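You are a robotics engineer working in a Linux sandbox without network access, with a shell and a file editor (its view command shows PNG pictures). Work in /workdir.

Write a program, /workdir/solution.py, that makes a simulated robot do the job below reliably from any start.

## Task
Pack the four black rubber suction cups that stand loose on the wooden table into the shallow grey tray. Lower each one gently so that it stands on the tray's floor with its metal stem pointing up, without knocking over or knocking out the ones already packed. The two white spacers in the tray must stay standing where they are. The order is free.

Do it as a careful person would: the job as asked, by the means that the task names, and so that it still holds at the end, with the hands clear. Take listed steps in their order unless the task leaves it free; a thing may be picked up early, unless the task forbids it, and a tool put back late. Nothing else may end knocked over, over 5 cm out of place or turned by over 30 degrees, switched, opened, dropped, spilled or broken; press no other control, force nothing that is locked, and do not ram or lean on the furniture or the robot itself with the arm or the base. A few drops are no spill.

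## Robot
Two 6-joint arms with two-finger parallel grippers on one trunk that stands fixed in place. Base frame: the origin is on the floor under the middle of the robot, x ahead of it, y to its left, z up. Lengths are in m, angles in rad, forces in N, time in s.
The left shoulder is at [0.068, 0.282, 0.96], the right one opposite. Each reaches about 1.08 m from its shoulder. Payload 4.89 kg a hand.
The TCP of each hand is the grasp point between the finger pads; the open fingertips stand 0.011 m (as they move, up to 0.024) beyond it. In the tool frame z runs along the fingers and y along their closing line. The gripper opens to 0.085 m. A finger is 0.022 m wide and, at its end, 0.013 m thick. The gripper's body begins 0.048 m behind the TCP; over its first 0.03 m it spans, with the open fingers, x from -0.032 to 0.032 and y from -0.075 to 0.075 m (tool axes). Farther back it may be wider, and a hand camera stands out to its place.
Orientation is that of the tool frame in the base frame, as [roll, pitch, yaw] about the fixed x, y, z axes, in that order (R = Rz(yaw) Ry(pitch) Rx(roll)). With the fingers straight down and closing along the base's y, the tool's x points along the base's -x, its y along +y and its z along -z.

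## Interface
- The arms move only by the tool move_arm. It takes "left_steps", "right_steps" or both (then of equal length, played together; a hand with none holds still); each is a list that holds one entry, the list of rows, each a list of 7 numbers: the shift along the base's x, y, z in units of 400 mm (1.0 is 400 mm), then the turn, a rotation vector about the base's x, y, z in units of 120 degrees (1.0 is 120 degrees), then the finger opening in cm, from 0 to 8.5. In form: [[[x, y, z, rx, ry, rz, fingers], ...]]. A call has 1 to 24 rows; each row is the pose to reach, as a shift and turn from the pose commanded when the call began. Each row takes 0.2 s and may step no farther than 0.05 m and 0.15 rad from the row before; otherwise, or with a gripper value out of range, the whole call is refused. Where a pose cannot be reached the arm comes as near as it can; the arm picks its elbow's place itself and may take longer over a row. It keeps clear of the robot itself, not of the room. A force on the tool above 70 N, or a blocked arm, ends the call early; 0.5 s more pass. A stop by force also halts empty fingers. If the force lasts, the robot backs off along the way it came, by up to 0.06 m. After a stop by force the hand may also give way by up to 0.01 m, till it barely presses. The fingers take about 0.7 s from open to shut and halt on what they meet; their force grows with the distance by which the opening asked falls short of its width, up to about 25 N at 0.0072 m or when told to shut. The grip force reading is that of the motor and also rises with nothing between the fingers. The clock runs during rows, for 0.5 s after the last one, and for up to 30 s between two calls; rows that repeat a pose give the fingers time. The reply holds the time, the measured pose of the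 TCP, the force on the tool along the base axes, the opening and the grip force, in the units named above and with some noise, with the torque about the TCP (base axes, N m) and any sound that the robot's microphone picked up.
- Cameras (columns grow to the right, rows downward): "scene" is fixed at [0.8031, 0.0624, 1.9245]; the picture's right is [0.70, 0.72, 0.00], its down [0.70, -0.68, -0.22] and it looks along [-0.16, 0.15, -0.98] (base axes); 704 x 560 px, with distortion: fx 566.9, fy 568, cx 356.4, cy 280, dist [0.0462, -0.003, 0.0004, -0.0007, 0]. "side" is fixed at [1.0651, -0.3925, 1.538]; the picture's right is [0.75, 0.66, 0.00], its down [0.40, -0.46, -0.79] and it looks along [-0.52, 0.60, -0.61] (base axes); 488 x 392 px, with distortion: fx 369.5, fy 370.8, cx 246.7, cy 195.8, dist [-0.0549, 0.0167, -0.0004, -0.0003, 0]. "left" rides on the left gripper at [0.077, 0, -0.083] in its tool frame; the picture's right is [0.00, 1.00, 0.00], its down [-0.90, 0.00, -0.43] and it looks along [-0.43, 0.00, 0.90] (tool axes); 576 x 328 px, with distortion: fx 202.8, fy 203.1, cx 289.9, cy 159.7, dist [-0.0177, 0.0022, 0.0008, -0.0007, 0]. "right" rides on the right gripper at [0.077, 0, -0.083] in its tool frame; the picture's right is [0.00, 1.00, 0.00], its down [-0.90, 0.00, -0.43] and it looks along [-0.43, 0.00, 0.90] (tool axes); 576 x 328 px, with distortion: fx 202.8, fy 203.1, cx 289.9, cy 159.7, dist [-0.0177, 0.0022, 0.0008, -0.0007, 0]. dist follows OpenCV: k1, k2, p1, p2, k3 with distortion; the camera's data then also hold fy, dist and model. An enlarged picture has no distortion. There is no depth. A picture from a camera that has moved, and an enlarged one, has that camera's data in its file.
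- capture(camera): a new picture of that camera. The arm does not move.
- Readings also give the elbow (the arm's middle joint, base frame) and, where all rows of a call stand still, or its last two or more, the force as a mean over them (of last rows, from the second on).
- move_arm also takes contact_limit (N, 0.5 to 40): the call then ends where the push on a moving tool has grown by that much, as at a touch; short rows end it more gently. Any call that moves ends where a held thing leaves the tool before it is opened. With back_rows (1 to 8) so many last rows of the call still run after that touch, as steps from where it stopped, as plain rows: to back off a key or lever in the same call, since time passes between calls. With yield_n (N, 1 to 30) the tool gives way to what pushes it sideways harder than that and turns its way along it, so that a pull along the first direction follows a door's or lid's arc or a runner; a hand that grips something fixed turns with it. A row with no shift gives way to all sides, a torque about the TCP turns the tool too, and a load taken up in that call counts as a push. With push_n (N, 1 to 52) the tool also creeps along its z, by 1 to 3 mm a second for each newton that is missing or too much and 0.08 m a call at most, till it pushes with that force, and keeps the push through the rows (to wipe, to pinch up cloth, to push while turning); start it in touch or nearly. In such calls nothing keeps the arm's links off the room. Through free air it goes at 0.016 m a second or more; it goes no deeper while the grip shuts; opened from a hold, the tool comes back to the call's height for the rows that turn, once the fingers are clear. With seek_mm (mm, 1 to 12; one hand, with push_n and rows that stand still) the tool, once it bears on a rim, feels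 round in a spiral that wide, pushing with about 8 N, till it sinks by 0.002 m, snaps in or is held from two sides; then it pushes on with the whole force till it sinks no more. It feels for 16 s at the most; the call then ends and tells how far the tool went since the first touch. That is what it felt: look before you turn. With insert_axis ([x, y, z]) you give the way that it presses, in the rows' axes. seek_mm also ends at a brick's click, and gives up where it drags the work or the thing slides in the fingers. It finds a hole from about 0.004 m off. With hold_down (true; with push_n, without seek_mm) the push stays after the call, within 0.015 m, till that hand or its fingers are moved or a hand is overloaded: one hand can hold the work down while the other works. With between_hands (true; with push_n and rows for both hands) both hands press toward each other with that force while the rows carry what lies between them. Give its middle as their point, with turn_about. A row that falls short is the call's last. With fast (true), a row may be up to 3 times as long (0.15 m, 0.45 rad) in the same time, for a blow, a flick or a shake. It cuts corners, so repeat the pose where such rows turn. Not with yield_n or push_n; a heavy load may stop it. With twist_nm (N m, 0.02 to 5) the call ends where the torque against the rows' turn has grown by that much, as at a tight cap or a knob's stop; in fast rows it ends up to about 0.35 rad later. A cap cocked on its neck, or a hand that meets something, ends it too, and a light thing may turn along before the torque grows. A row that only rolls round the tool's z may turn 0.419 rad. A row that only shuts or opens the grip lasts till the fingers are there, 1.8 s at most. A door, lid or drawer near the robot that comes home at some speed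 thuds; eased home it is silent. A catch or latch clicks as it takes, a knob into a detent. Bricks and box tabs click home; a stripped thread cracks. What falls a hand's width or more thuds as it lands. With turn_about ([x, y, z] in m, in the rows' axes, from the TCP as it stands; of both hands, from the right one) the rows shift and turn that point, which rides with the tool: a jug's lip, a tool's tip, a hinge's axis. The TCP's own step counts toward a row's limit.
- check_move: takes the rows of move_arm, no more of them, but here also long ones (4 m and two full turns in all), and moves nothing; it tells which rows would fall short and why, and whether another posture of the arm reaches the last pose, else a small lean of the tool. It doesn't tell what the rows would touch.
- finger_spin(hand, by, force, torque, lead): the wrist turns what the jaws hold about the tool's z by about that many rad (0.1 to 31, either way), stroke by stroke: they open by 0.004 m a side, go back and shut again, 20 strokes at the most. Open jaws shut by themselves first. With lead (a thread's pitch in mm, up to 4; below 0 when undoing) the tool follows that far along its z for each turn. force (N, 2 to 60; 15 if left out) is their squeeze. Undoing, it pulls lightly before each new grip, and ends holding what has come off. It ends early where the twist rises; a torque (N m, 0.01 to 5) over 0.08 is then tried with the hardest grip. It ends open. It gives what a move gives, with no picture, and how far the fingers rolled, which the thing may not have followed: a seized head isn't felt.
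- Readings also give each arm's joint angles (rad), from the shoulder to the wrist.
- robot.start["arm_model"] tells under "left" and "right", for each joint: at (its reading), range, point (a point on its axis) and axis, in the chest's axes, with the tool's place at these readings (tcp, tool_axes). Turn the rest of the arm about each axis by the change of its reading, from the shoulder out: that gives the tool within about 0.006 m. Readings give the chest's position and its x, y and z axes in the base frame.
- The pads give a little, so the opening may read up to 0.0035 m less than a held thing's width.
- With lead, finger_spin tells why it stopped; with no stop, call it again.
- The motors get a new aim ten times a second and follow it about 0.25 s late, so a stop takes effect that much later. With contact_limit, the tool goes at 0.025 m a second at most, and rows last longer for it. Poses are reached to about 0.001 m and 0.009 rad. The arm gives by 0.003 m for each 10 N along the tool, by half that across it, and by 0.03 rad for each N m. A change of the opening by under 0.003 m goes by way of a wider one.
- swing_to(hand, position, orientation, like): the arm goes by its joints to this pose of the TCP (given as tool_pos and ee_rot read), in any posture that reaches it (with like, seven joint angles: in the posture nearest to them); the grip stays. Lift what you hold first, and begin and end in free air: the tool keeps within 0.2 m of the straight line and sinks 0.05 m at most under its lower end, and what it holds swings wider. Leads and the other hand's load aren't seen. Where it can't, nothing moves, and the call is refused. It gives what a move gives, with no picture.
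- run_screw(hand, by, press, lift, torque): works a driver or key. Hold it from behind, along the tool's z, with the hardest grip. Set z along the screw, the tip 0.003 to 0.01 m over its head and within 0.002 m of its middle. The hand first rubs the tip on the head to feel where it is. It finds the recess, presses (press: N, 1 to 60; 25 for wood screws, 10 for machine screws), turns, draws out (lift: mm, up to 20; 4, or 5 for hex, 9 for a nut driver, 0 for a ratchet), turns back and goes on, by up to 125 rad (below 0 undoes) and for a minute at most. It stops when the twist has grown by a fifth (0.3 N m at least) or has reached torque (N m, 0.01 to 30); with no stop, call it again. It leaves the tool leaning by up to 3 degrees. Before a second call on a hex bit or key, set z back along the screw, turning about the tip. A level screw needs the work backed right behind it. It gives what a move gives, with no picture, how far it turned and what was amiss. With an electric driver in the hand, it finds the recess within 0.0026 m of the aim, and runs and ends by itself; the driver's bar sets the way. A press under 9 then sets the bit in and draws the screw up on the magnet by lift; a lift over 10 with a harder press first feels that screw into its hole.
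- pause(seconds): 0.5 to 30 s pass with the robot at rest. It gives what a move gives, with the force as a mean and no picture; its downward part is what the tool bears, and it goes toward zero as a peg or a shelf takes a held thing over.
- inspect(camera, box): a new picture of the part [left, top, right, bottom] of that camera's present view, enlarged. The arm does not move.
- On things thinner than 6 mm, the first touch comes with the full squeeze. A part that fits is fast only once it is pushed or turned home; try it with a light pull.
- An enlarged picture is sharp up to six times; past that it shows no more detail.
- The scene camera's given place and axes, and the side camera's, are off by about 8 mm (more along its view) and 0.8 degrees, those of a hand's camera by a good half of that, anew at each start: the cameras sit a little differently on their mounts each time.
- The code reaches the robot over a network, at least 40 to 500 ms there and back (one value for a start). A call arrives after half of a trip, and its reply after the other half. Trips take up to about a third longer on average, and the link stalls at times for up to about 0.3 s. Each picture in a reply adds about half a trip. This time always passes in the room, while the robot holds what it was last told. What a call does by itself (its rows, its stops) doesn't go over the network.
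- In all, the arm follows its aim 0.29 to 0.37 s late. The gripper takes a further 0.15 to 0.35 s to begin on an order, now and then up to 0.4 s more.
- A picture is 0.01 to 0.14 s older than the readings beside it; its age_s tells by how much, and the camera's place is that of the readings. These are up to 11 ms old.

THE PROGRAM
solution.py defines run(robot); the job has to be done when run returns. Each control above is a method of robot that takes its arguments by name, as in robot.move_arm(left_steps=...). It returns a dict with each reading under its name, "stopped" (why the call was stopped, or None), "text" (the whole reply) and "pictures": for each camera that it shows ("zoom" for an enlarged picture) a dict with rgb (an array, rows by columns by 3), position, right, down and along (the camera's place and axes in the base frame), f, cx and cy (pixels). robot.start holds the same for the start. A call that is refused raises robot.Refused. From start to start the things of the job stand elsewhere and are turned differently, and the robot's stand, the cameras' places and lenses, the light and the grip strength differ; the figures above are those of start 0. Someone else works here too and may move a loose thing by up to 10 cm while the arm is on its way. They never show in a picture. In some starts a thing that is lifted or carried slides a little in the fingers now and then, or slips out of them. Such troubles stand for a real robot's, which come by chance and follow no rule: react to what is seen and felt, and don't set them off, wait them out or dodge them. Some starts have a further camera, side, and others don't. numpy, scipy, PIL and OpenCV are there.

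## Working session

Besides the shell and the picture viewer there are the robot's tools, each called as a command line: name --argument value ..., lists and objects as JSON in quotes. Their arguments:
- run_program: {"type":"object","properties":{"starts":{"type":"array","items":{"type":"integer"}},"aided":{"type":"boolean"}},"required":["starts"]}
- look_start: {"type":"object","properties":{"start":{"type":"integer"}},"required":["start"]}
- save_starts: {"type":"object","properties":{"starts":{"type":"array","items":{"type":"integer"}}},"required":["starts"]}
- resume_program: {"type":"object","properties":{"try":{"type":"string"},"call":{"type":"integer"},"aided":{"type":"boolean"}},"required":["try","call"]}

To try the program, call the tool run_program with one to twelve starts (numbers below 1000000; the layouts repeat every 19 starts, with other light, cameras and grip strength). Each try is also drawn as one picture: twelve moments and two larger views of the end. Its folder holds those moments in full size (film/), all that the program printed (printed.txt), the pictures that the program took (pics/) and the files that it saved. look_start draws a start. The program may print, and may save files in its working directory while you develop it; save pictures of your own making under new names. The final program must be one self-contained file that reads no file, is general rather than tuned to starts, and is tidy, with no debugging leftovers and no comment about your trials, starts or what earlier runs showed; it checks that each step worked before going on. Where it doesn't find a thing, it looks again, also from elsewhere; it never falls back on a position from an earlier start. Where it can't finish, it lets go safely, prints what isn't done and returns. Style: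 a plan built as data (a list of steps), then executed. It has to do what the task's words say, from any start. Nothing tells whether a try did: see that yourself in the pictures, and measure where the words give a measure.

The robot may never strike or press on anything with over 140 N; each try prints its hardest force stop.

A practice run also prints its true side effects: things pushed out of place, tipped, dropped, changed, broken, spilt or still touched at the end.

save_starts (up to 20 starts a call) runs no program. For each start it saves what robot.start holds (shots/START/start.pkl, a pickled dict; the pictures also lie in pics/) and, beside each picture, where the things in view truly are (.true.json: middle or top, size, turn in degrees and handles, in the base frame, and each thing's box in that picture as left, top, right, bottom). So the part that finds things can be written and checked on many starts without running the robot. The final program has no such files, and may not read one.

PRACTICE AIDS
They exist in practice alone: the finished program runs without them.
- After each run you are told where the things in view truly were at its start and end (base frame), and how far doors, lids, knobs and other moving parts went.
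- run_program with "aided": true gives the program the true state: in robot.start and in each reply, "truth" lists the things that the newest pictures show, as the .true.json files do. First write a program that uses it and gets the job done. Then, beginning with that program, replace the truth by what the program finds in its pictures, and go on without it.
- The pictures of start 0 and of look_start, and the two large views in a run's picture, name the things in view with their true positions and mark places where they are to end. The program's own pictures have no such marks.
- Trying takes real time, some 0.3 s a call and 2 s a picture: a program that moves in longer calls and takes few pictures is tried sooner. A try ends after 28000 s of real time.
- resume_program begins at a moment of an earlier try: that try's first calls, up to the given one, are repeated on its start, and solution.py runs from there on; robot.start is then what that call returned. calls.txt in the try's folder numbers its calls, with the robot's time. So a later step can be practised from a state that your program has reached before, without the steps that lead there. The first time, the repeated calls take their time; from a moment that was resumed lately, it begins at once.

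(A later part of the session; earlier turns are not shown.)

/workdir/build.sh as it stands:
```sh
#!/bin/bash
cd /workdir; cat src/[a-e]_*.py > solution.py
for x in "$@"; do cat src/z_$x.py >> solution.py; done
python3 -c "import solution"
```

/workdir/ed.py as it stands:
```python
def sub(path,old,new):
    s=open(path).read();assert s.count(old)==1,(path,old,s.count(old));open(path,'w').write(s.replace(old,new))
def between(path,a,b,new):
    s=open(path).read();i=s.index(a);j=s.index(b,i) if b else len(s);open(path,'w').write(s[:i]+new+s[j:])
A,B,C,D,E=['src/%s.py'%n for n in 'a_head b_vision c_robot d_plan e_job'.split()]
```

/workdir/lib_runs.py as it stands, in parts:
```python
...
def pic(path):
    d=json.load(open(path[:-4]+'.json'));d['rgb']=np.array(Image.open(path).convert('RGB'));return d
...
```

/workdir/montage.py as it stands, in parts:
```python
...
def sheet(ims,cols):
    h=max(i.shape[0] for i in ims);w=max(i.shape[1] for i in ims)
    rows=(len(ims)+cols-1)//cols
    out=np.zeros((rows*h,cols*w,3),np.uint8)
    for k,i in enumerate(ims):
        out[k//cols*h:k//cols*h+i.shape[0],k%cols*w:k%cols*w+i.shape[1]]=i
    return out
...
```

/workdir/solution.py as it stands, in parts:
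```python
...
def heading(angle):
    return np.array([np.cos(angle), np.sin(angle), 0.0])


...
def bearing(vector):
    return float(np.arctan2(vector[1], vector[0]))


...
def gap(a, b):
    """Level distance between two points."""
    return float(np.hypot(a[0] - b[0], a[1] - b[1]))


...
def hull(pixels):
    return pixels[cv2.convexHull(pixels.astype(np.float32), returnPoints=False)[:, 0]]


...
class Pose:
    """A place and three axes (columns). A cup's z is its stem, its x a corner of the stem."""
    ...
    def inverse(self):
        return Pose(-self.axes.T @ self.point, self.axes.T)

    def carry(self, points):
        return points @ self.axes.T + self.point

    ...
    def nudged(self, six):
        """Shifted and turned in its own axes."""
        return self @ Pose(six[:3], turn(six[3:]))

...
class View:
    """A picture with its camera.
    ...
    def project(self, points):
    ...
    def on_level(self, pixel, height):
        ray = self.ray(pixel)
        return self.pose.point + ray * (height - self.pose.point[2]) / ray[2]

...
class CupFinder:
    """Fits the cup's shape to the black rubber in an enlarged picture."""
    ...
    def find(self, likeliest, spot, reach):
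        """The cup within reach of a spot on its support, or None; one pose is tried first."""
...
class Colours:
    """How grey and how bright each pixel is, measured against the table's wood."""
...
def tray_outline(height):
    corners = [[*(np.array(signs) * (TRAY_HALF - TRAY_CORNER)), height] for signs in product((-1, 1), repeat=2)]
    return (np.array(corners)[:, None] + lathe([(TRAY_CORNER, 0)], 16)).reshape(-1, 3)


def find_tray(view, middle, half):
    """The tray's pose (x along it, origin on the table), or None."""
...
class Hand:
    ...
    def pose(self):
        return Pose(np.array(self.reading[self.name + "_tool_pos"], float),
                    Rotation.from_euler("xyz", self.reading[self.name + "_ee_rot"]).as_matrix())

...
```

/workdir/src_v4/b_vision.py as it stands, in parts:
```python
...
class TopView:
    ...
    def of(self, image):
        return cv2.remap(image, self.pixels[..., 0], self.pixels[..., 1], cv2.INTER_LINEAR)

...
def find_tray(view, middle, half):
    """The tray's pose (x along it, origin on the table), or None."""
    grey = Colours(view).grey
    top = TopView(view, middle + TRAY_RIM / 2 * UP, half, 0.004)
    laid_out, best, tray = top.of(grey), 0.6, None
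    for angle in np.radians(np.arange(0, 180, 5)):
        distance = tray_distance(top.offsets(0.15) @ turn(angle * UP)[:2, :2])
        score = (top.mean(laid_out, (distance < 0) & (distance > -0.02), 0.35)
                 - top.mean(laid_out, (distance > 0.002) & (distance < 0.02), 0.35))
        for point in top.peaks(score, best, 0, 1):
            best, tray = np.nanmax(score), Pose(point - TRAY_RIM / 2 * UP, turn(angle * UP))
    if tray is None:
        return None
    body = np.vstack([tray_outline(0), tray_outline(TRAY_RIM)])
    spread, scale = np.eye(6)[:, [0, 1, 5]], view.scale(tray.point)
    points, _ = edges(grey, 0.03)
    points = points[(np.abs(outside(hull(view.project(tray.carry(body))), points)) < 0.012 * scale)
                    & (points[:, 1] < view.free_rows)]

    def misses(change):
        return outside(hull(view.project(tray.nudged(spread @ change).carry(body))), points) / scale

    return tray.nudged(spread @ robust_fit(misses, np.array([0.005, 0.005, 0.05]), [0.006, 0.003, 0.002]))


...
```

run_program --starts '[779899,284880,126969,752778,89910,738477,796532,975858,574451,891509,565998,854165]'

```text
start 779899: the program ran to its end; ended at 289 s after 151 calls; force stops 0; side effects: none; picture: runs/022_start779899/film.png
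truly, at the start (base frame, m): spare suction cup middle [0.643, 0.027, 0.934], turned -86.0 degrees; seal tray top [0.8, -0.124, 0.924], turned -90.0 degrees; spare suction cup middle [0.716, 0.134, 0.934], turned -87.0 degrees; spare suction cup middle [0.62, -0.402, 0.934], turned 162.0 degrees; spare suction cup middle [0.872, -0.553, 0.934], turned -35.0 degrees; white nylon spacer middle [0.825, -0.039, 0.936], turned -90.0 degrees; white nylon spacer middle [0.775, -0.209, 0.936], turned -90.0 degrees; brass thumb nut middle [0.78, -0.444, 0.928], turned -90.0 degrees; grey seal tray middle [0.8, -0.124, 0.927], turned -90.0 degrees
truly, at the end (base frame, m): spare suction cup middle [0.821, -0.109, 0.938], turned -128.0 degrees; seal tray top [0.8, -0.124, 0.924], turned -90.0 degrees; spare suction cup middle [0.784, -0.07, 0.938], turned -123.0 degrees; spare suction cup middle [0.784, -0.148, 0.938], turned 170.0 degrees; spare suction cup middle [0.821, -0.187, 0.938], turned -14.0 degrees; white nylon spacer middle [0.825, -0.039, 0.936], turned -90.0 degrees; white nylon spacer middle [0.775, -0.209, 0.936], turned -90.0 degrees
check_tray: the tray was moved
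All four cups stand in the tray.

start 284880: the program ran to its end; ended at 227 s after 111 calls; force stops 0; side effects: none; picture: runs/022_start284880/film.png
truly, at the start (base frame, m): spare suction cup middle [0.598, 0.07, 0.934], turned 42.0 degrees; seal tray top [0.75, 0.063, 0.924], turned -90.0 degrees; spare suction cup middle [0.893, 0.446, 0.934], turned -111.0 degrees; spare suction cup middle [0.57, -0.277, 0.934], turned -83.0 degrees; spare suction cup middle [0.613, -0.134, 0.934], turned -94.0 degrees; white nylon spacer middle [0.775, 0.148, 0.936], turned -90.0 degrees; white nylon spacer middle [0.725, -0.022, 0.936], turned -90.0 degrees; brass thumb nut middle [0.73, -0.257, 0.928], turned -90.0 degrees; grey seal tray middle [0.75, 0.063, 0.927], turned -90.0 degrees
truly, at the end (base frame, m): spare suction cup middle [0.768, 0.079, 0.938], turned 65.0 degrees; seal tray top [0.75, 0.063, 0.924], turned -90.0 degrees; spare suction cup middle [0.733, 0.119, 0.938], turned -99.0 degrees; spare suction cup middle [0.77, 0.0, 0.938], turned -46.0 degrees; spare suction cup middle [0.734, 0.041, 0.938], turned -59.0 degrees; white nylon spacer middle [0.775, 0.148, 0.936], turned -90.0 degrees; white nylon spacer middle [0.725, -0.022, 0.936], turned -90.0 degrees
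truly, parts that move: roller wheel turns from 0 (shut) to 360 (open) degrees: 0 at the start, 0 to 0 on the way, 0 at the end
All four cups stand in the tray.

start 126969: the program ran to its end; ended at 238 s after 106 calls; force stops 0; side effects: none; picture: runs/022_start126969/film.png
truly, at the start (base frame, m): spare suction cup middle [0.608, 0.334, 0.934], turned -66.0 degrees; seal tray top [0.75, 0.234, 0.924], turned -90.0 degrees; spare suction cup middle [0.859, 0.292, 0.934], turned 128.0 degrees; spare suction cup middle [0.825, -0.055, 0.934], turned 133.0 degrees; spare suction cup middle [0.855, 0.123, 0.934], turned 13.0 degrees; white nylon spacer middle [0.775, 0.319, 0.936], turned -90.0 degrees; white nylon spacer middle [0.725, 0.149, 0.936], turned -90.0 degrees; brass thumb nut middle [0.73, -0.086, 0.928], turned -90.0 degrees; grey seal tray middle [0.75, 0.234, 0.927], turned -90.0 degrees
truly, at the end (base frame, m): spare suction cup middle [0.732, 0.291, 0.938], turned -41.0 degrees; seal tray top [0.75, 0.234, 0.924], turned -90.0 degrees; spare suction cup middle [0.769, 0.253, 0.938], turned 136.0 degrees; spare suction cup middle [0.769, 0.176, 0.938], turned 131.0 degrees; spare suction cup middle [0.733, 0.213, 0.938], turned 13.0 degrees; white nylon spacer middle [0.774, 0.319, 0.936], turned -90.0 degrees; white nylon spacer middle [0.725, 0.148, 0.936], turned -90.0 degrees
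truly, parts that move: roller wheel turns from 0 (shut) to 360 (open) degrees: 0 at the start, 0 to 0 on the way, 0 at the end
All four cups stand in the tray.

start 752778: the program ran to its end; ended at 289 s after 152 calls; force stops 0; side effects: none; picture: runs/022_start752778/film.png
truly, at the start (base frame, m): spare suction cup middle [0.909, 0.24, 0.934], turned -89.0 degrees; seal tray top [0.8, -0.097, 0.924], turned -90.0 degrees; spare suction cup middle [0.842, 0.248, 0.934], turned 142.0 degrees; spare suction cup middle [0.719, -0.541, 0.934], turned 157.0 degrees; spare suction cup middle [0.816, -0.477, 0.934], turned 0.0 degrees; white nylon spacer middle [0.825, -0.012, 0.936], turned -90.0 degrees; white nylon spacer middle [0.775, -0.182, 0.936], turned -90.0 degrees; brass thumb nut middle [0.78, -0.417, 0.928], turned -90.0 degrees; grey seal tray middle [0.8, -0.097, 0.927], turned -90.0 degrees
truly, at the end (base frame, m): spare suction cup middle [0.819, -0.082, 0.938], turned -123.0 degrees; seal tray top [0.8, -0.096, 0.924], turned -90.0 degrees; spare suction cup middle [0.783, -0.042, 0.938], turned 133.0 degrees; spare suction cup middle [0.782, -0.12, 0.938], turned 173.0 degrees; spare suction cup middle [0.821, -0.158, 0.938], turned 49.0 degrees; white nylon spacer middle [0.825, -0.011, 0.936], turned -90.0 degrees; white nylon spacer middle [0.775, -0.181, 0.936], turned -90.0 degrees
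truly, parts that move: roller wheel turns from 0 (shut) to 360 (open) degrees: 0 at the start, 0 to 0 on the way, 0 at the end
carry_cup: stopped in row 12 (left hand): the held thing left the tool; the commanded pose is now the measured one
All four cups stand in the tray.

start 89910: the program ran to its end; ended at 290 s after 133 calls; force stops 0; side effects: none; picture: runs/022_start89910/film.png
truly, at the start (base frame, m): spare suction cup middle [0.625, -0.14, 0.934], turned 38.0 degrees; seal tray top [0.8, -0.227, 0.924], turned -90.0 degrees; spare suction cup middle [0.65, 0.074, 0.934], turned -73.0 degrees; spare suction cup middle [0.679, -0.381, 0.934], turned 27.0 degrees; spare suction cup middle [0.775, -0.611, 0.934], turned -121.0 degrees; white nylon spacer middle [0.825, -0.142, 0.936], turned -90.0 degrees; white nylon spacer middle [0.775, -0.312, 0.936], turned -90.0 degrees; brass thumb nut middle [0.78, -0.547, 0.928], turned -90.0 degrees; grey seal tray middle [0.8, -0.227, 0.927], turned -90.0 degrees
truly, at the end (base frame, m): spare suction cup middle [0.819, -0.208, 0.938], turned 46.0 degrees; seal tray top [0.8, -0.226, 0.924], turned -90.0 degrees; spare suction cup middle [0.781, -0.17, 0.938], turned -70.0 degrees; spare suction cup middle [0.781, -0.247, 0.938], turned 44.0 degrees; spare suction cup middle [0.819, -0.287, 0.938], turned -81.0 degrees; white nylon spacer middle [0.825, -0.141, 0.936], turned -90.0 degrees; white nylon spacer middle [0.775, -0.311, 0.936], turned -90.0 degrees
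carry_cup: stopped in row 11 (right hand): the held thing left the tool; the commanded pose is now the measured one
All four cups stand in the tray.

start 738477: the program ran to its end; ended at 209 s after 107 calls; force stops 0; side effects: none; picture: runs/022_start738477/film.png
truly, at the start (base frame, m): spare suction cup middle [0.742, 0.342, 0.934], turned 21.0 degrees; seal tray top [0.678, 0.05, 0.924], turned -90.0 degrees; spare suction cup middle [0.823, 0.373, 0.934], turned 29.0 degrees; spare suction cup middle [0.683, -0.141, 0.934], turned -3.0 degrees; spare suction cup middle [0.571, -0.243, 0.934], turned 79.0 degrees; white nylon spacer middle [0.703, 0.135, 0.936], turned -90.0 degrees; white nylon spacer middle [0.653, -0.035, 0.936], turned -90.0 degrees; brass thumb nut middle [0.658, -0.27, 0.928], turned -90.0 degrees; grey seal tray middle [0.678, 0.05, 0.927], turned -90.0 degrees
truly, at the end (base frame, m): spare suction cup middle [0.659, 0.109, 0.938], turned 17.0 degrees; seal tray top [0.678, 0.05, 0.924], turned -90.0 degrees; spare suction cup middle [0.695, 0.07, 0.938], turned 0.0 degrees; spare suction cup middle [0.696, -0.008, 0.938], turned 9.0 degrees; spare suction cup middle [0.66, 0.031, 0.938], turned 118.0 degrees; white nylon spacer middle [0.702, 0.135, 0.936], turned -90.0 degrees; white nylon spacer middle [0.653, -0.035, 0.936], turned -90.0 degrees; brass thumb nut middle [0.658, -0.27, 0.928], turned -90.0 degrees
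truly, parts that move: roller wheel turns from 0 (shut) to 360 (open) degrees: 0 at the start, 0 to 0 on the way, 0 at the end
All four cups stand in the tray.

start 796532: the program ran to its end; ended at 239 s after 120 calls; force stops 0; side effects: none; picture: runs/022_start796532/film.png
truly, at the start (base frame, m): spare suction cup middle [0.762, 0.377, 0.934], turned -140.0 degrees; seal tray top [0.77, 0.0, 0.924], turned -90.0 degrees; spare suction cup middle [0.772, 0.191, 0.934], turned -109.0 degrees; spare suction cup middle [0.669, -0.308, 0.934], turned -45.0 degrees; spare suction cup middle [0.9, -0.012, 0.934], turned 61.0 degrees; white nylon spacer middle [0.795, 0.085, 0.936], turned -90.0 degrees; white nylon spacer middle [0.745, -0.085, 0.936], turned -90.0 degrees; brass thumb nut middle [0.75, -0.32, 0.928], turned -90.0 degrees; grey seal tray middle [0.77, 0.0, 0.927], turned -90.0 degrees
truly, at the end (base frame, m): spare suction cup middle [0.755, 0.053, 0.938], turned -163.0 degrees; seal tray top [0.77, 0.0, 0.924], turned -90.0 degrees; spare suction cup middle [0.79, 0.014, 0.938], turned -118.0 degrees; spare suction cup middle [0.792, -0.064, 0.938], turned -4.0 degrees; spare suction cup middle [0.755, -0.025, 0.938], turned 57.0 degrees; white nylon spacer middle [0.795, 0.085, 0.936], turned -90.0 degrees; white nylon spacer middle [0.745, -0.085, 0.936], turned -90.0 degrees
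truly, parts that move: roller wheel turns from 0 (shut) to 360 (open) degrees: 0 at the start, 0 to 0 on the way, 0 at the end
All four cups stand in the tray.

start 975858: the program ran to its end; ended at 267 s after 131 calls; force stops 0; side effects: none; picture: runs/022_start975858/film.png
truly, at the start (base frame, m): spare suction cup middle [0.675, 0.549, 0.934], turned 128.0 degrees; seal tray top [0.75, 0.174, 0.924], turned -90.0 degrees; spare suction cup middle [0.821, 0.543, 0.934], turned -125.0 degrees; spare suction cup middle [0.7, -0.096, 0.934], turned 3.0 degrees; spare suction cup middle [0.858, -0.173, 0.934], turned 45.0 degrees; white nylon spacer middle [0.775, 0.259, 0.936], turned -90.0 degrees; white nylon spacer middle [0.725, 0.089, 0.936], turned -90.0 degrees; brass thumb nut middle [0.73, -0.146, 0.928], turned -90.0 degrees; grey seal tray middle [0.75, 0.174, 0.927], turned -90.0 degrees; roller wheel middle [0.88, 0.55, 0.936], turned to 0.0 degrees (shut 0.0, open 360.0); seam roller middle [0.888, 0.638, 0.934], turned -90.0 degrees
truly, at the end (base frame, m): spare suction cup middle [0.733, 0.232, 0.938], turned 135.0 degrees; seal tray top [0.751, 0.174, 0.924], turned -90.0 degrees; spare suction cup middle [0.77, 0.192, 0.938], turned -168.0 degrees; spare suction cup middle [0.734, 0.153, 0.938], turned 9.0 degrees; spare suction cup middle [0.769, 0.114, 0.938], turned 67.0 degrees; white nylon spacer middle [0.776, 0.259, 0.936], turned -90.0 degrees; white nylon spacer middle [0.726, 0.089, 0.936], turned -90.0 degrees
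truly, parts that move: roller wheel turns from 0 (shut) to 360 (open) degrees: 0 at the start, 0 to 0 on the way, 0 at the end
reach_for_cup: the cup is not seen where it was
All four cups stand in the tray.

start 574451: the program ran to its end; ended at 216 s after 124 calls; force stops 0; side effects: none; picture: runs/022_start574451/film.png
truly, at the start (base frame, m): spare suction cup middle [0.582, 0.158, 0.934], turned -32.0 degrees; seal tray top [0.7, -0.072, 0.924], turned -90.0 degrees; spare suction cup middle [0.821, 0.026, 0.934], turned 10.0 degrees; spare suction cup middle [0.694, -0.478, 0.934], turned 78.0 degrees; spare suction cup middle [0.67, -0.248, 0.934], turned -156.0 degrees; white nylon spacer middle [0.725, 0.013, 0.936], turned -90.0 degrees; white nylon spacer middle [0.675, -0.157, 0.936], turned -90.0 degrees; brass thumb nut middle [0.68, -0.392, 0.928], turned -90.0 degrees; grey seal tray middle [0.7, -0.072, 0.927], turned -90.0 degrees
truly, at the end (base frame, m): spare suction cup middle [0.681, -0.014, 0.938], turned -57.0 degrees; seal tray top [0.7, -0.072, 0.924], turned -90.0 degrees; spare suction cup middle [0.717, -0.053, 0.938], turned -1.0 degrees; spare suction cup middle [0.718, -0.131, 0.938], turned 114.0 degrees; spare suction cup middle [0.681, -0.092, 0.938], turned -121.0 degrees; white nylon spacer middle [0.725, 0.013, 0.936], turned -90.0 degrees; white nylon spacer middle [0.675, -0.157, 0.936], turned -90.0 degrees; brass thumb nut middle [0.68, -0.392, 0.928], turned -90.0 degrees
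reach_for_cup: the cup is not seen where it was
All four cups stand in the tray.

start 891509: the program ran to its end; ended at 227 s after 123 calls; force stops 0; side effects: none; picture: runs/022_start891509/film.png
truly, at the start (base frame, m): spare suction cup middle [0.894, 0.409, 0.934], turned 151.0 degrees; seal tray top [0.75, 0.2, 0.924], turned -90.0 degrees; spare suction cup middle [0.658, 0.216, 0.934], turned 168.0 degrees; spare suction cup middle [0.871, -0.038, 0.934], turned -159.0 degrees; spare suction cup middle [0.762, -0.025, 0.934], turned 28.0 degrees; white nylon spacer middle [0.775, 0.285, 0.936], turned -90.0 degrees; white nylon spacer middle [0.725, 0.115, 0.936], turned -90.0 degrees; brass thumb nut middle [0.73, -0.12, 0.928], turned -90.0 degrees; grey seal tray middle [0.75, 0.2, 0.927], turned -90.0 degrees
truly, at the end (base frame, m): spare suction cup middle [0.768, 0.219, 0.938], turned 134.0 degrees; seal tray top [0.751, 0.2, 0.924], turned -90.0 degrees; spare suction cup middle [0.731, 0.258, 0.938], turned -162.0 degrees; spare suction cup middle [0.77, 0.142, 0.938], turned -157.0 degrees; spare suction cup middle [0.732, 0.179, 0.938], turned 9.0 degrees; white nylon spacer middle [0.776, 0.285, 0.936], turned -90.0 degrees; white nylon spacer middle [0.726, 0.115, 0.936], turned -90.0 degrees
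truly, parts that move: roller wheel turns from 0 (shut) to 360 (open) degrees: 0 at the start, 0 to 0 on the way, 0 at the end
reach_for_cup: the cup is not seen where it was
All four cups stand in the tray.

start 565998: the program ran to its end; ended at 244 s after 126 calls; force stops 0; side effects: none; picture: runs/022_start565998/film.png
truly, at the start (base frame, m): spare suction cup middle [0.869, 0.433, 0.934], turned 25.0 degrees; seal tray top [0.75, 0.124, 0.924], turned -90.0 degrees; spare suction cup middle [0.701, 0.517, 0.934], turned -21.0 degrees; spare suction cup middle [0.79, -0.048, 0.934], turned 80.0 degrees; spare suction cup middle [0.664, -0.279, 0.934], turned 175.0 degrees; white nylon spacer middle [0.775, 0.209, 0.936], turned -90.0 degrees; white nylon spacer middle [0.725, 0.039, 0.936], turned -90.0 degrees; brass thumb nut middle [0.73, -0.196, 0.928], turned -90.0 degrees; grey seal tray middle [0.75, 0.124, 0.927], turned -90.0 degrees; roller wheel middle [0.88, 0.6, 0.936], turned to 0.0 degrees (shut 0.0, open 360.0)
truly, at the end (base frame, m): spare suction cup middle [0.769, 0.144, 0.938], turned 10.0 degrees; seal tray top [0.75, 0.124, 0.924], turned -90.0 degrees; spare suction cup middle [0.731, 0.182, 0.938], turned -50.0 degrees; spare suction cup middle [0.733, 0.103, 0.938], turned 63.0 degrees; spare suction cup middle [0.769, 0.065, 0.938], turned -163.0 degrees; white nylon spacer middle [0.775, 0.209, 0.936], turned -90.0 degrees; white nylon spacer middle [0.725, 0.039, 0.936], turned -90.0 degrees
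truly, parts that move: roller wheel turns from 0 (shut) to 360 (open) degrees: 0 at the start, 0 to 0 on the way, 0 at the end
reach_for_cup: the cup is not seen where it was
All four cups stand in the tray.

start 854165: the program ran to its end; ended at 273 s after 118 calls; force stops 0; side effects: none; picture: runs/022_start854165/film.png
truly, at the start (base frame, m): spare suction cup middle [0.704, 0.198, 0.934], turned 123.0 degrees; seal tray top [0.8, -0.135, 0.924], turned -90.0 degrees; spare suction cup middle [0.874, 0.178, 0.934], turned -139.0 degrees; spare suction cup middle [0.866, -0.503, 0.934], turned -175.0 degrees; spare suction cup middle [0.837, -0.427, 0.934], turned 145.0 degrees; white nylon spacer middle [0.825, -0.05, 0.936], turned -90.0 degrees; white nylon spacer middle [0.775, -0.22, 0.936], turned -90.0 degrees; grey seal tray middle [0.8, -0.135, 0.927], turned -90.0 degrees; brass thumb nut middle [0.78, -0.455, 0.928], turned -90.0 degrees
truly, at the end (base frame, m): spare suction cup middle [0.784, -0.08, 0.938], turned 118.0 degrees; seal tray top [0.8, -0.135, 0.924], turned -90.0 degrees; spare suction cup middle [0.818, -0.119, 0.938], turned 176.0 degrees; spare suction cup middle [0.821, -0.198, 0.938], turned -131.0 degrees; spare suction cup middle [0.783, -0.159, 0.938], turned 171.0 degrees; white nylon spacer middle [0.825, -0.05, 0.936], turned -90.0 degrees; white nylon spacer middle [0.775, -0.22, 0.936], turned -90.0 degrees
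truly, parts that move: roller wheel turns from 0 (shut) to 360 (open) degrees: 0 at the start, 0 to 0 on the way, 0 at the end
All four cups stand in the tray.
```

```bash
cd /workdir; cat lib_runs.py montage.py; ls runs/022_start779899 runs/022_start779899/pics | head -80; grep -n "capture" runs/022_start779899/calls.txt | cut -c1-120
```

```text
import re,json,glob,numpy as np,cv2
from PIL import Image
def pic(path):
    d=json.load(open(path[:-4]+'.json'));d['rgb']=np.array(Image.open(path).convert('RGB'));return d
def zooms(run):
    "pair zoom pictures with trace lines"
    zs=sorted(glob.glob(run+'/pics/*_zoom.png'));out=[];k=0
    for l in open(run+'/trace.txt'):
        if l.startswith('    measure') and not(l.rstrip().endswith('q0.00') and False):
            out.append((zs[k],l.strip()));k+=1
        elif l.startswith('check_slot clock'):
            out.append((zs[k],l.strip()));k+=1
    assert k==len(zs),(run,k,len(zs))
    return out
import pickle,sys,numpy as np,cv2
def sheet(ims,cols):
    h=max(i.shape[0] for i in ims);w=max(i.shape[1] for i in ims)
    rows=(len(ims)+cols-1)//cols
    out=np.zeros((rows*h,cols*w,3),np.uint8)
    for k,i in enumerate(ims):
        out[k//cols*h:k//cols*h+i.shape[0],k%cols*w:k%cols*w+i.shape[1]]=i
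    return out
if __name__=='__main__':
    for name,ss in (('a',range(0,6)),('b',range(6,12)),('c',range(12,19))):
        ims=[]
        for s in ss:
            d=pickle.load(open(f'shots/{s}/start.pkl','rb'))
            im=d['pictures']['scene']['rgb'][...,::-1].copy()
            cv2.putText(im,str(s),(10,30),0,1,(0,0,255),2)
            ims.append(im)
        cv2.imwrite(f'view/scene_{name}.png',sheet(ims,3))
runs/022_start779899:
calls.txt
film
film.png
pics
printed.txt
solution.py

runs/022_start779899/pics:
000_left.json
000_left.png
000_right.json
000_right.png
000_scene.json
000_scene.png
000_side.json
000_side.png
004_scene.json
004_scene.png
005_zoom.json
005_zoom.png
006_zoom.json
006_zoom.png
007_zoom.json
007_zoom.png
008_zoom.json
008_zoom.png
011_right.json
011_right.png
012_zoom.json
012_zoom.png
022_right.json
022_right.png
023_zoom.json
023_zoom.png
027_right.json
027_right.png
028_zoom.json
028_zoom.png
032_right.json
032_right.png
033_zoom.json
033_zoom.png
037_right.json
037_right.png
040_right.json
040_right.png
041_zoom.json
041_zoom.png
043_zoom.json
043_zoom.png
046_zoom.json
046_zoom.png
051_right.json
051_right.png
058_zoom.json
058_zoom.png
061_right.json
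061_right.png
062_zoom.json
062_zoom.png
064_zoom.json
064_zoom.png
067_zoom.json
067_zoom.png
073_right.json
073_right.png
080_zoom.json
080_zoom.png
082_right.json
082_right.png
083_zoom.json
083_zoom.png
086_zoom.json
086_zoom.png
088_zoom.json
088_zoom.png
093_right.json
093_right.png
100_zoom.json
3:3 6.7 s capture
9:9 14.6 s capture
17:17 34.9 s capture
21:21 42.1 s capture
25:25 47.9 s capture
29:29 53.8 s capture
31:31 62.2 s capture
40:40 78.8 s capture
47:47 94.4 s capture
57:57 111.9 s capture
64:64 128.1 s capture
73:73 145.1 s capture
81:81 166.6 s capture
84:84 170.5 s capture
88:88 177.6 s capture
92:92 183.4 s capture
101:101 200.9 s capture
109:109 223.4 s capture
115:115 232.3 s capture
120:120 238.1 s capture
129:129 254.3 s capture
136:136 271.1 s capture
142:142 280.6 s capture
```

```bash
cd /workdir; cat > t_tray.py <<'EOF'
import sys,glob,numpy as np,cv2
from lib_runs import pic
from montage import sheet
import solution as S
run=sys.argv[1];true=np.array([float(sys.argv[2]),float(sys.argv[3]),0.92])
ims=[]
for p in sorted(glob.glob(run+'/pics/*_right.png')+glob.glob(run+'/pics/*_left.png')):
    if '000_' in p: continue
    v=S.View(pic(p),np.zeros(6),S.FINGER_SLOPE)
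    t=S.find_tray(v,true,0.2)
    print(p[-13:],np.round(v.pose.point,3),None if t is None else (np.round(1000*(t.point-true),1),round(np.degrees(S.bearing(t.axes[:,0])),1)))
    if t is not None and S.gap(t.point,true)>0.012:
        im=v.rgb[...,::-1].astype(np.uint8).copy()
        cv2.polylines(im,[np.int32(S.hull(v.project(t.carry(S.tray_outline(0.014)))))],True,(0,0,255),1)
        cv2.putText(im,p[-13:],(10,20),0,0.6,(0,0,255),1)
        ims.append(im)
if ims: cv2.imwrite('view/tray_bad.png',sheet(ims,2))
EOF
python3 t_tray.py runs/022_start779899 0.8 -0.124
```

```text
011_right.png [ 0.588 -0.403  1.118] None
022_right.png [ 0.59  -0.38   1.088] None
027_right.png [ 0.617 -0.356  1.087] None
032_right.png [ 0.604 -0.34   1.087] None
037_right.png [ 0.7   -0.117  1.162] (array([-1.6,  1.5,  0. ]), np.float64(90.4))
040_right.png [ 6.170e-01 -1.000e-03  1.116e+00] (array([ 8.6, 19.3,  0. ]), np.float64(90.5))
051_right.png [ 0.749 -0.139  1.082] (array([-3.7, -2.3,  0. ]), np.float64(90.5))
061_right.png [ 0.6   -0.34   1.117] None
073_right.png [ 0.712 -0.177  1.081] (array([-0.4, -0.8,  0. ]), np.float64(90.4))
082_right.png [ 0.805 -0.539  1.106] None
093_right.png [ 0.748 -0.21   1.081] (array([-4.2,  0.3,  0. ]), np.float64(90.4))
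/104_left.png [0.684 0.144 1.116] None
/107_left.png [0.705 0.16  1.087] None
/112_left.png [0.685 0.12  1.087] None
/116_left.png [0.681 0.149 1.117] None
/127_left.png [ 0.721 -0.     1.067] (array([ 4.4, -4.9,  0. ]), np.float64(90.0))
142_right.png [ 0.701 -0.118  1.162] (array([-1.4,  1.8,  0. ]), np.float64(90.5))
148_right.png [0.617 0.086 1.091] None
158_right.png [ 0.698 -0.112  1.068] (array([ 1.1, -3.2,  0. ]), np.float64(90.7))
172_right.png [ 0.701 -0.118  1.162] (array([-1.4,  1.4,  0. ]), np.float64(90.6))
```

```bash
cd /workdir; ls runs/022_start779899/pics/*.png | sed 's/.*\///' | tr '\n' ' '; cat > /tmp/t1.py <<'EOF'
import sys;sys.path.insert(0,'/workdir')
import glob,numpy as np,cv2
from lib_runs import pic
import solution as S
from scipy.optimize import least_squares
run='runs/022_start779899/pics/'
zs=[p for p in sorted(glob.glob(run+'*_zoom.png')) if 104<int(p[-12:-9])<126]
true=np.array([0.716,0.134,0.92])
sight=[]
for p in zs:
    v=S.View(pic(p));spot=v.on_level(v.size/2,0.928)-S.CUP_MIDDLE
    c=S.CupFinder(v).find(S.Pose(spot,np.eye(3)),spot,0.012)
    print(p[-12:],np.round(1000*(c.point-true),1),np.degrees(c.tilt))
    sight.append((v.given,v.pose.inverse().carry(c.point)))
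sight=sight[:3]
def misses(g):
    e,pl=g[:6],g[6:]
    return np.concatenate([np.ravel([a.nudged(e).carry(l)-pl for a,l in sight])/0.0004,[(pl[2]-0.92)/0.0003],e/S.MOUNT_SLACK])
f=least_squares(misses,np.append(np.zeros(6),true),x_scale=0.001);print(np.round(1000*f.x,1),np.round(f.fun,1))
v=S.View(pic(run+'127_left.png'),f.x[:6],S.FINGER_SLOPE)
tp=np.array([0.8,-0.124,0.92])
for d in ([0,0,0],[0.001,0.002,0],[-0.002,-0.003,0.0002],[0.002,-0.004,0]):
    t=S.find_tray(v,tp+d,0.2);print(np.round(1000*(t.point-tp),1),np.degrees(S.bearing(t.axes[:,0])))
im=v.rgb[...,::-1].astype(np.uint8).copy()
cv2.polylines(im,[np.int32(S.hull(v.project(t.carry(S.tray_outline(0.014)))))],True,(0,0,255),1)
cv2.imwrite('view/tray_bad.png',cv2.resize(im,None,fx=2,fy=2))
EOF
python3 /tmp/t1.py
```

```text
000_left.png 000_right.png 000_scene.png 000_side.png 004_scene.png 005_zoom.png 006_zoom.png 007_zoom.png 008_zoom.png 011_right.png 012_zoom.png 022_right.png 023_zoom.png 027_right.png 028_zoom.png 032_right.png 033_zoom.png 037_right.png 040_right.png 041_zoom.png 043_zoom.png 046_zoom.png 051_right.png 058_zoom.png 061_right.png 062_zoom.png 064_zoom.png 067_zoom.png 073_right.png 080_zoom.png 082_right.png 083_zoom.png 086_zoom.png 088_zoom.png 093_right.png 100_zoom.png 104_left.png 105_zoom.png 107_left.png 108_zoom.png 112_left.png 113_zoom.png 116_left.png 117_zoom.png 120_zoom.png 122_zoom.png 127_left.png 136_scene.png 137_zoom.png 138_zoom.png 139_zoom.png 140_zoom.png 142_right.png 143_zoom.png 144_zoom.png 145_zoom.png 148_right.png 149_zoom.png 151_zoom.png 153_zoom.png 158_right.png 163_zoom.png 166_scene.png 167_zoom.png 168_zoom.png 169_zoom.png 170_zoom.png 172_right.png 173_zoom.png 174_zoom.png 175_zoom.png 176_zoom.png 179_zoom.png 180_zoom.png 181_zoom.png 182_zoom.png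 105_zoom.png [ 3.1 -3.4  3.4] 0.49887433673393994
108_zoom.png [ 0.8 -4.4  3.9] 0.3206123579486399
113_zoom.png [ 4.1 -0.7  3.6] 0.32705842499059895
117_zoom.png [ 3.2 -3.2  3.7] 0.3957466375216264
120_zoom.png [ 3.1 -1.4  5.3] 0.27413685294243134
122_zoom.png [ 3.1 -1.5  5.1] 0.18539499125375447
[ 9.000e-01 -4.500e+00  1.800e+00  2.000e+00  1.500e+00  5.000e-01
  7.163e+02  1.333e+02  9.200e+02] [-0.  -0.2 -0.5  0.   0.   0.7  0.   0.2 -0.1  0.   0.2 -1.1  0.3  0.3
  0.2  0.1]
[ 2.5 -1.5  0. ] 89.91925151437052
[57.6 53.4  0. ] -0.15252609458381672
[ 2.4 -1.4  0.2] 89.91335634575817
[ 2.5 -1.5  0. ] 89.91911415122048
```

View /workdir/view/tray_bad.png

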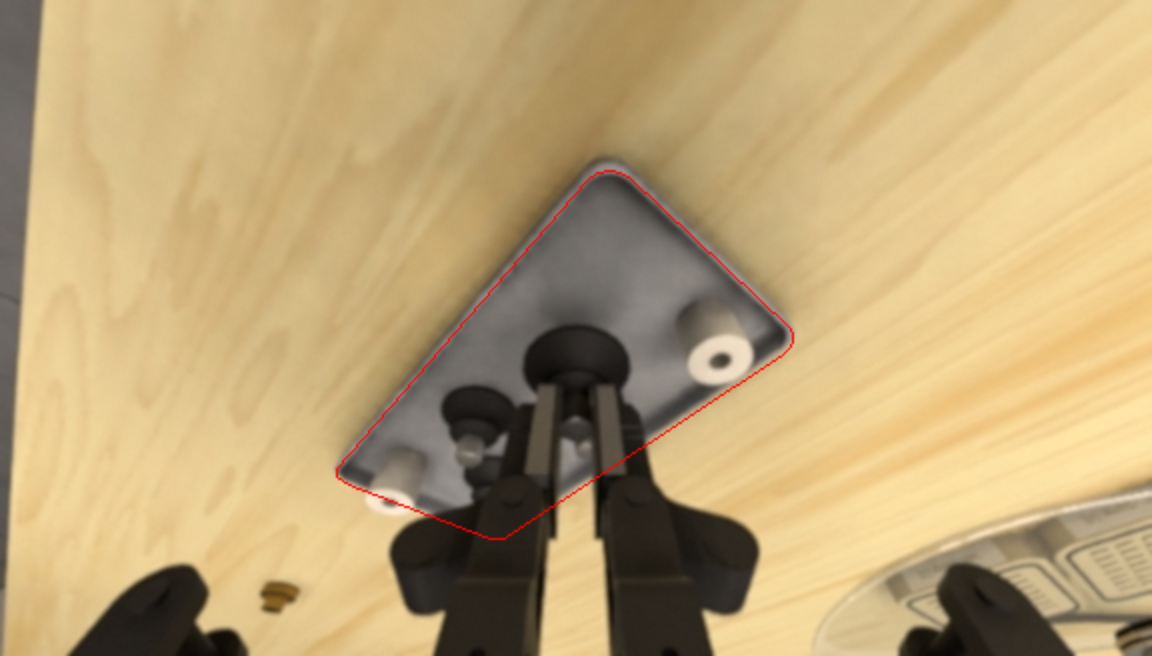

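```bash
cd /workdir; python3 - <<'EOF'
from ed import *
sub(B,'''    """The tray's pose (x along it, origin on the table), or None."""
''','''    """The tray's pose (x along it, origin on the table), or None.

    A partly hidden tray may fit in several places; then the one at middle is taken.
    """
''')
sub(B,'''    laid_out, best, tray = top.of(grey), 0.6, None
''','''    laid_out, best, tray = top.of(grey), 0.6, None
    favour = 0.08 * (np.linalg.norm((top.points - middle)[..., :2], axis=-1) < 0.012)
''')
sub(B,'''(distance < 0.02), 0.35))
''','''(distance < 0.02), 0.35)) + favour
''')
EOF
./build.sh; ls shots/5/pics; python3 -c "
import json;d=json.load(open('/workdir/shots/5/pics/000_scene.true.json'));print(str(d)[:600])"; nproc
```

```text
000_left.json
000_left.png
000_left.true.json
000_right.json
000_right.png
000_right.true.json
000_scene.json
000_scene.png
000_scene.true.json
000_side.json
000_side.png
000_side.true.json
{'time_s': 0.0, 'things': [{'name': 'spare suction cup', 'centre': [0.582, 0.158, 0.934], 'size': [0.038, 0.038, 0.028], 'yaw': -32.0, 'tilt': 0, 'foot_top_z': [0.92, 0.948], 'box': [536, 308, 559, 330]}, {'name': 'seal tray', 'top': [0.7, -0.072, 0.924], 'size': [0.214, 0.104], 'yaw': -90.0}, {'name': 'spare suction cup', 'centre': [0.821, 0.026, 0.934], 'size': [0.038, 0.038, 0.028], 'yaw': 10.0, 'tilt': 0, 'foot_top_z': [0.92, 0.948], 'box': [470, 454, 495, 480]}, {'name': 'spare suction cup', 'centre': [0.694, -0.478, 0.934], 'size': [0.038, 0.038, 0.028], 'yaw': 78.0, 'tilt': 0, 'foot_top
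2
```

```bash
cd /workdir; cat > t_tray2.py <<'EOF'
import sys,glob,json,re,numpy as np,importlib
from lib_runs import pic
import solution as N, final_v4 as O
tr={}
for l in range(19):
    for f in glob.glob(f'shots/{l}/pics/*.true.json'):
        for t in json.load(open(f))['things']:
            if t['name']=='seal tray': tr[l]=np.array(t['top'][:2]+[0.92])
rng=np.random.default_rng(0);n=0;bad={'old':0,'new':0};none={'old':0,'new':0};mv=[0,0,0]
for run in sorted(glob.glob('runs/01[789]_*')+glob.glob('runs/02[12]_*')):
    true=tr[int(run.split('start')[1])%19]
    for p in sorted(glob.glob(run+'/pics/*_right.png')+glob.glob(run+'/pics/*_left.png')):
        d=json.load(open(p[:-4]+'.json'));pos=np.array(d['position'])
        if '/000_' in p or pos[2]>1.095 or np.hypot(*(pos-true)[:2])>0.19: continue
        v=N.View(pic(p),np.zeros(6),N.FINGER_SLOPE)
        hit=v.on_level(v.centre,0.92)
        if N.gap(hit,true)>0.1: continue
        n+=1;mid=true+[*rng.uniform(-.005,.005,2),0]
        for k,M in(('old',O),('new',N)):
            t=M.find_tray(v,mid,0.2)
            if t is None: none[k]+=1
            elif N.gap(t.point,true)>0.02: bad[k]+=1;print(k,p,np.round(1000*(t.point-true)),flush=True)
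        a=rng.uniform(0,6.28);mid=true+rng.uniform(.035,.1)*N.heading(a)
        t=N.find_tray(v,mid,0.2);mv[0 if t is None else 1 if N.gap(t.point,mid)>0.02 else 2]+=1
print(n,'false alarms',bad,'none',none,'moved: none/detected/missed',mv)
EOF
timeout 560 python3 t_tray2.py
```

```text
199 false alarms {'old': 0, 'new': 0} none {'old': 0, 'new': 0} moved: none/detected/missed [1, 198, 0]
```

```bash
cd /workdir; cat > /tmp/t2.py <<'EOF'
import sys;sys.path.insert(0,'/workdir')
import numpy as np
from lib_runs import pic
import solution as N, final_v4 as O
e=np.array([0.9,-4.5,1.8,2,1.5,.5])/1000
tp=np.array([0.8,-0.124,0.92]);rng=np.random.default_rng(1);bad={'old':0,'new':0}
for i in range(80):
    v=N.View(pic('runs/022_start779899/pics/127_left.png'),e+rng.normal(0,.001,6),N.FINGER_SLOPE)
    mid=tp+[*rng.uniform(-.006,.006,2),0]
    for k,M in(('old',O),('new',N)):
        t=M.find_tray(v,mid,0.2);bad[k]+= t is not None and N.gap(t.point,mid)>0.02
print(bad)
# survey pictures: old and new must agree
import pickle,json
worst=0
for l in range(19):
    st=pickle.load(open(f'shots/{l}/start.pkl','rb'))
    v=N.View(st['pictures']['scene'])
    a=O.find_tray(v,np.array([.7,0,.92]),0.7);b=N.find_tray(v,np.array([.7,0,.92]),0.7)
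    if a is None or b is None: print(l,a is None,b is None);continue
    for d in (0,.01,.015,.02,.025,.03):
        c=N.find_tray(v,a.point+[0,d,0],0.3);worst=max(worst,N.gap(a.point,c.point))
    worst=max(worst,N.gap(a.point,b.point))
print('worst bias',worst)
EOF
python3 /tmp/t2.py
```

```text
{'old': 42, 'new': 0}
worst bias 0.011719958743107425
```

```bash
cd /workdir; cat > /tmp/t3.py <<'EOF'
import sys;sys.path.insert(0,'/workdir')
import glob,json,numpy as np
from lib_runs import pic
import solution as N, final_v4 as O
tr={}
for l in range(19):
    for f in glob.glob(f'shots/{l}/pics/*.true.json'):
        for t in json.load(open(f))['things']:
            if t['name']=='seal tray': tr[l]=np.array(t['top'][:2]+[0.92])
rng=np.random.default_rng(0);res=[]
for run in sorted(glob.glob('runs/01[89]_*')+glob.glob('runs/02[12]_*')):
    true=tr[int(run.split('start')[1])%19]
    for p in sorted(glob.glob(run+'/pics/*_right.png')+glob.glob(run+'/pics/*_left.png')):
        d=json.load(open(p[:-4]+'.json'));pos=np.array(d['position'])
        if '/000_' in p or pos[2]<1.14 or np.hypot(*(pos-true)[:2])>0.2: continue
        v=N.View(pic(p),np.zeros(6),N.FINGER_SLOPE)
        ref=O.find_tray(v,true,0.2)
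        if ref is None: continue
        for k in range(4):
            mid=ref.point+rng.uniform(.012,.03)*N.heading(rng.uniform(0,6.28))
            res.append([N.gap(M.find_tray(v,mid,0.2).point,ref.point) for M in (O,N)])
        break
res=1000*np.array(res);print(len(res),np.percentile(res,[50,90,99,100],axis=0).round(2))
EOF
python3 /tmp/t3.py
```

```text
140 [[0.000e+00 1.000e-02]
 [3.400e-01 4.700e-01]
 [8.820e+00 8.820e+00]
 [8.820e+00 1.205e+01]]
```

```bash
cd /workdir; cat > /tmp/t4.py <<'EOF'
import sys;sys.path.insert(0,'/workdir')
import glob,json,numpy as np,cv2
from lib_runs import pic
from montage import sheet
import solution as N
tr={}
for l in range(19):
    for f in glob.glob(f'shots/{l}/pics/*.true.json'):
        for t in json.load(open(f))['things']:
            if t['name']=='seal tray': tr[l]=np.array(t['top'][:2]+[0.92])
rng=np.random.default_rng(0);ims=[]
for run in sorted(glob.glob('runs/01[6789]_*')+glob.glob('runs/02[12]_*')):
    true=tr[int(run.split('start')[1])%19]
    for p in sorted(glob.glob(run+'/pics/*_right.png')+glob.glob(run+'/pics/*_left.png')):
        d=json.load(open(p[:-4]+'.json'));pos=np.array(d['position'])
        if '/000_' in p or pos[2]<1.14 or np.hypot(*(pos-true)[:2])>0.2: continue
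        v=N.View(pic(p),np.zeros(6),N.FINGER_SLOPE)
        ts=[N.find_tray(v,true+rng.uniform(0,.03)*N.heading(rng.uniform(0,6.28)),0.2) for k in range(5)]
        if ts[0] is None: continue
        P=np.array([t.point for t in ts]);sp=np.ptp(P,axis=0).max()
        if sp>0.002:
            print(p,np.round(1000*(P-true)[:,:2]).tolist(),[round(np.degrees(N.bearing(t.axes[:,0])),1) for t in ts])
            im=v.rgb[...,::-1].astype(np.uint8).copy()
            g=cv2.cvtColor(np.uint8(255*N.Colours(v).grey),cv2.COLOR_GRAY2BGR)
            for t in ts: cv2.polylines(g,[np.int32(N.hull(v.project(t.carry(N.tray_outline(0.014)))))],True,(0,0,255),1)
            ims+=[im,g]
        break
if ims: cv2.imwrite('view/tray_bad.png',sheet(ims[:6],2))
EOF
python3 /tmp/t4.py
```

```text
runs/016_start1/pics/030_right.png [[8.0, 1.0], [8.0, -7.0], [8.0, -7.0], [8.0, 1.0], [8.0, 1.0]] [np.float64(89.7), np.float64(89.9), np.float64(89.9), np.float64(89.7), np.float64(89.7)]
runs/016_start16/pics/031_right.png [[4.0, -7.0], [4.0, -6.0], [4.0, -4.0], [4.0, -6.0], [4.0, -3.0]] [np.float64(89.6), np.float64(89.6), np.float64(89.5), np.float64(89.6), np.float64(89.5)]
runs/016_start2/pics/029_right.png [[7.0, -9.0], [7.0, -2.0], [7.0, -2.0], [7.0, -2.0], [7.0, -9.0]] [np.float64(90.0), np.float64(89.8), np.float64(89.8), np.float64(89.8), np.float64(90.0)]
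runs/017_start45/pics/030_left.png [[5.0, -6.0], [5.0, 4.0], [5.0, -6.0], [5.0, 4.0], [5.0, 4.0]] [np.float64(90.3), np.float64(90.2), np.float64(90.3), np.float64(90.2), np.float64(90.2)]
runs/017_start48/pics/028_left.png [[9.0, 7.0], [9.0, 7.0], [9.0, 7.0], [9.0, 7.0], [9.0, -6.0]] [np.float64(90.5), np.float64(90.5), np.float64(90.5), np.float64(90.5), np.float64(90.5)]
runs/017_start50/pics/029_left.png [[1.0, -4.0], [1.0, -4.0], [1.0, 2.0], [1.0, -4.0], [1.0, 2.0]] [np.float64(89.9), np.float64(89.9), np.float64(89.9), np.float64(89.9), np.float64(89.9)]
runs/017_start52/pics/029_left.png [[7.0, 2.0], [7.0, 7.0], [7.0, 1.0], [7.0, 1.0], [7.0, 7.0]] [np.float64(90.5), np.float64(90.3), np.float64(90.5), np.float64(90.5), np.float64(90.3)]
runs/018_start999999/pics/029_left.png [[-7.0, -5.0], [-7.0, -5.0], [-8.0, -3.0], [-7.0, -5.0], [-7.0, -5.0]] [np.float64(90.3), np.float64(90.3), np.float64(90.3), np.float64(90.3), np.float64(90.3)]
runs/019_start380008/pics/029_right.png [[3.0, -5.0], [3.0, 4.0], [3.0, 4.0], [3.0, -5.0], [3.0, 4.0]] [np.float64(90.3), np.float64(90.2), np.float64(90.2), np.float64(90.3), np.float64(90.2)]
runs/019_start570009/pics/029_left.png [[2.0, -8.0], [2.0, 1.0], [2.0, -8.0], [2.0, -8.0], [2.0, 1.0]] [np.float64(90.1), np.float64(90.1), np.float64(90.1), np.float64(90.1), np.float64(90.1)]
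runs/019_start950017/pics/027_right.png [[5.0, -1.0], [5.0, 4.0], [5.0, -1.0], [5.0, 4.0], [5.0, 4.0]] [np.float64(90.2), np.float64(90.1), np.float64(90.2), np.float64(90.1), np.float64(90.1)]
runs/022_start796532/pics/030_left.png [[5.0, 3.0], [5.0, -7.0], [5.0, 3.0], [5.0, 3.0], [5.0, 3.0]] [np.float64(89.8), np.float64(90.0), np.float64(89.8), np.float64(89.8), np.float64(89.8)]
```

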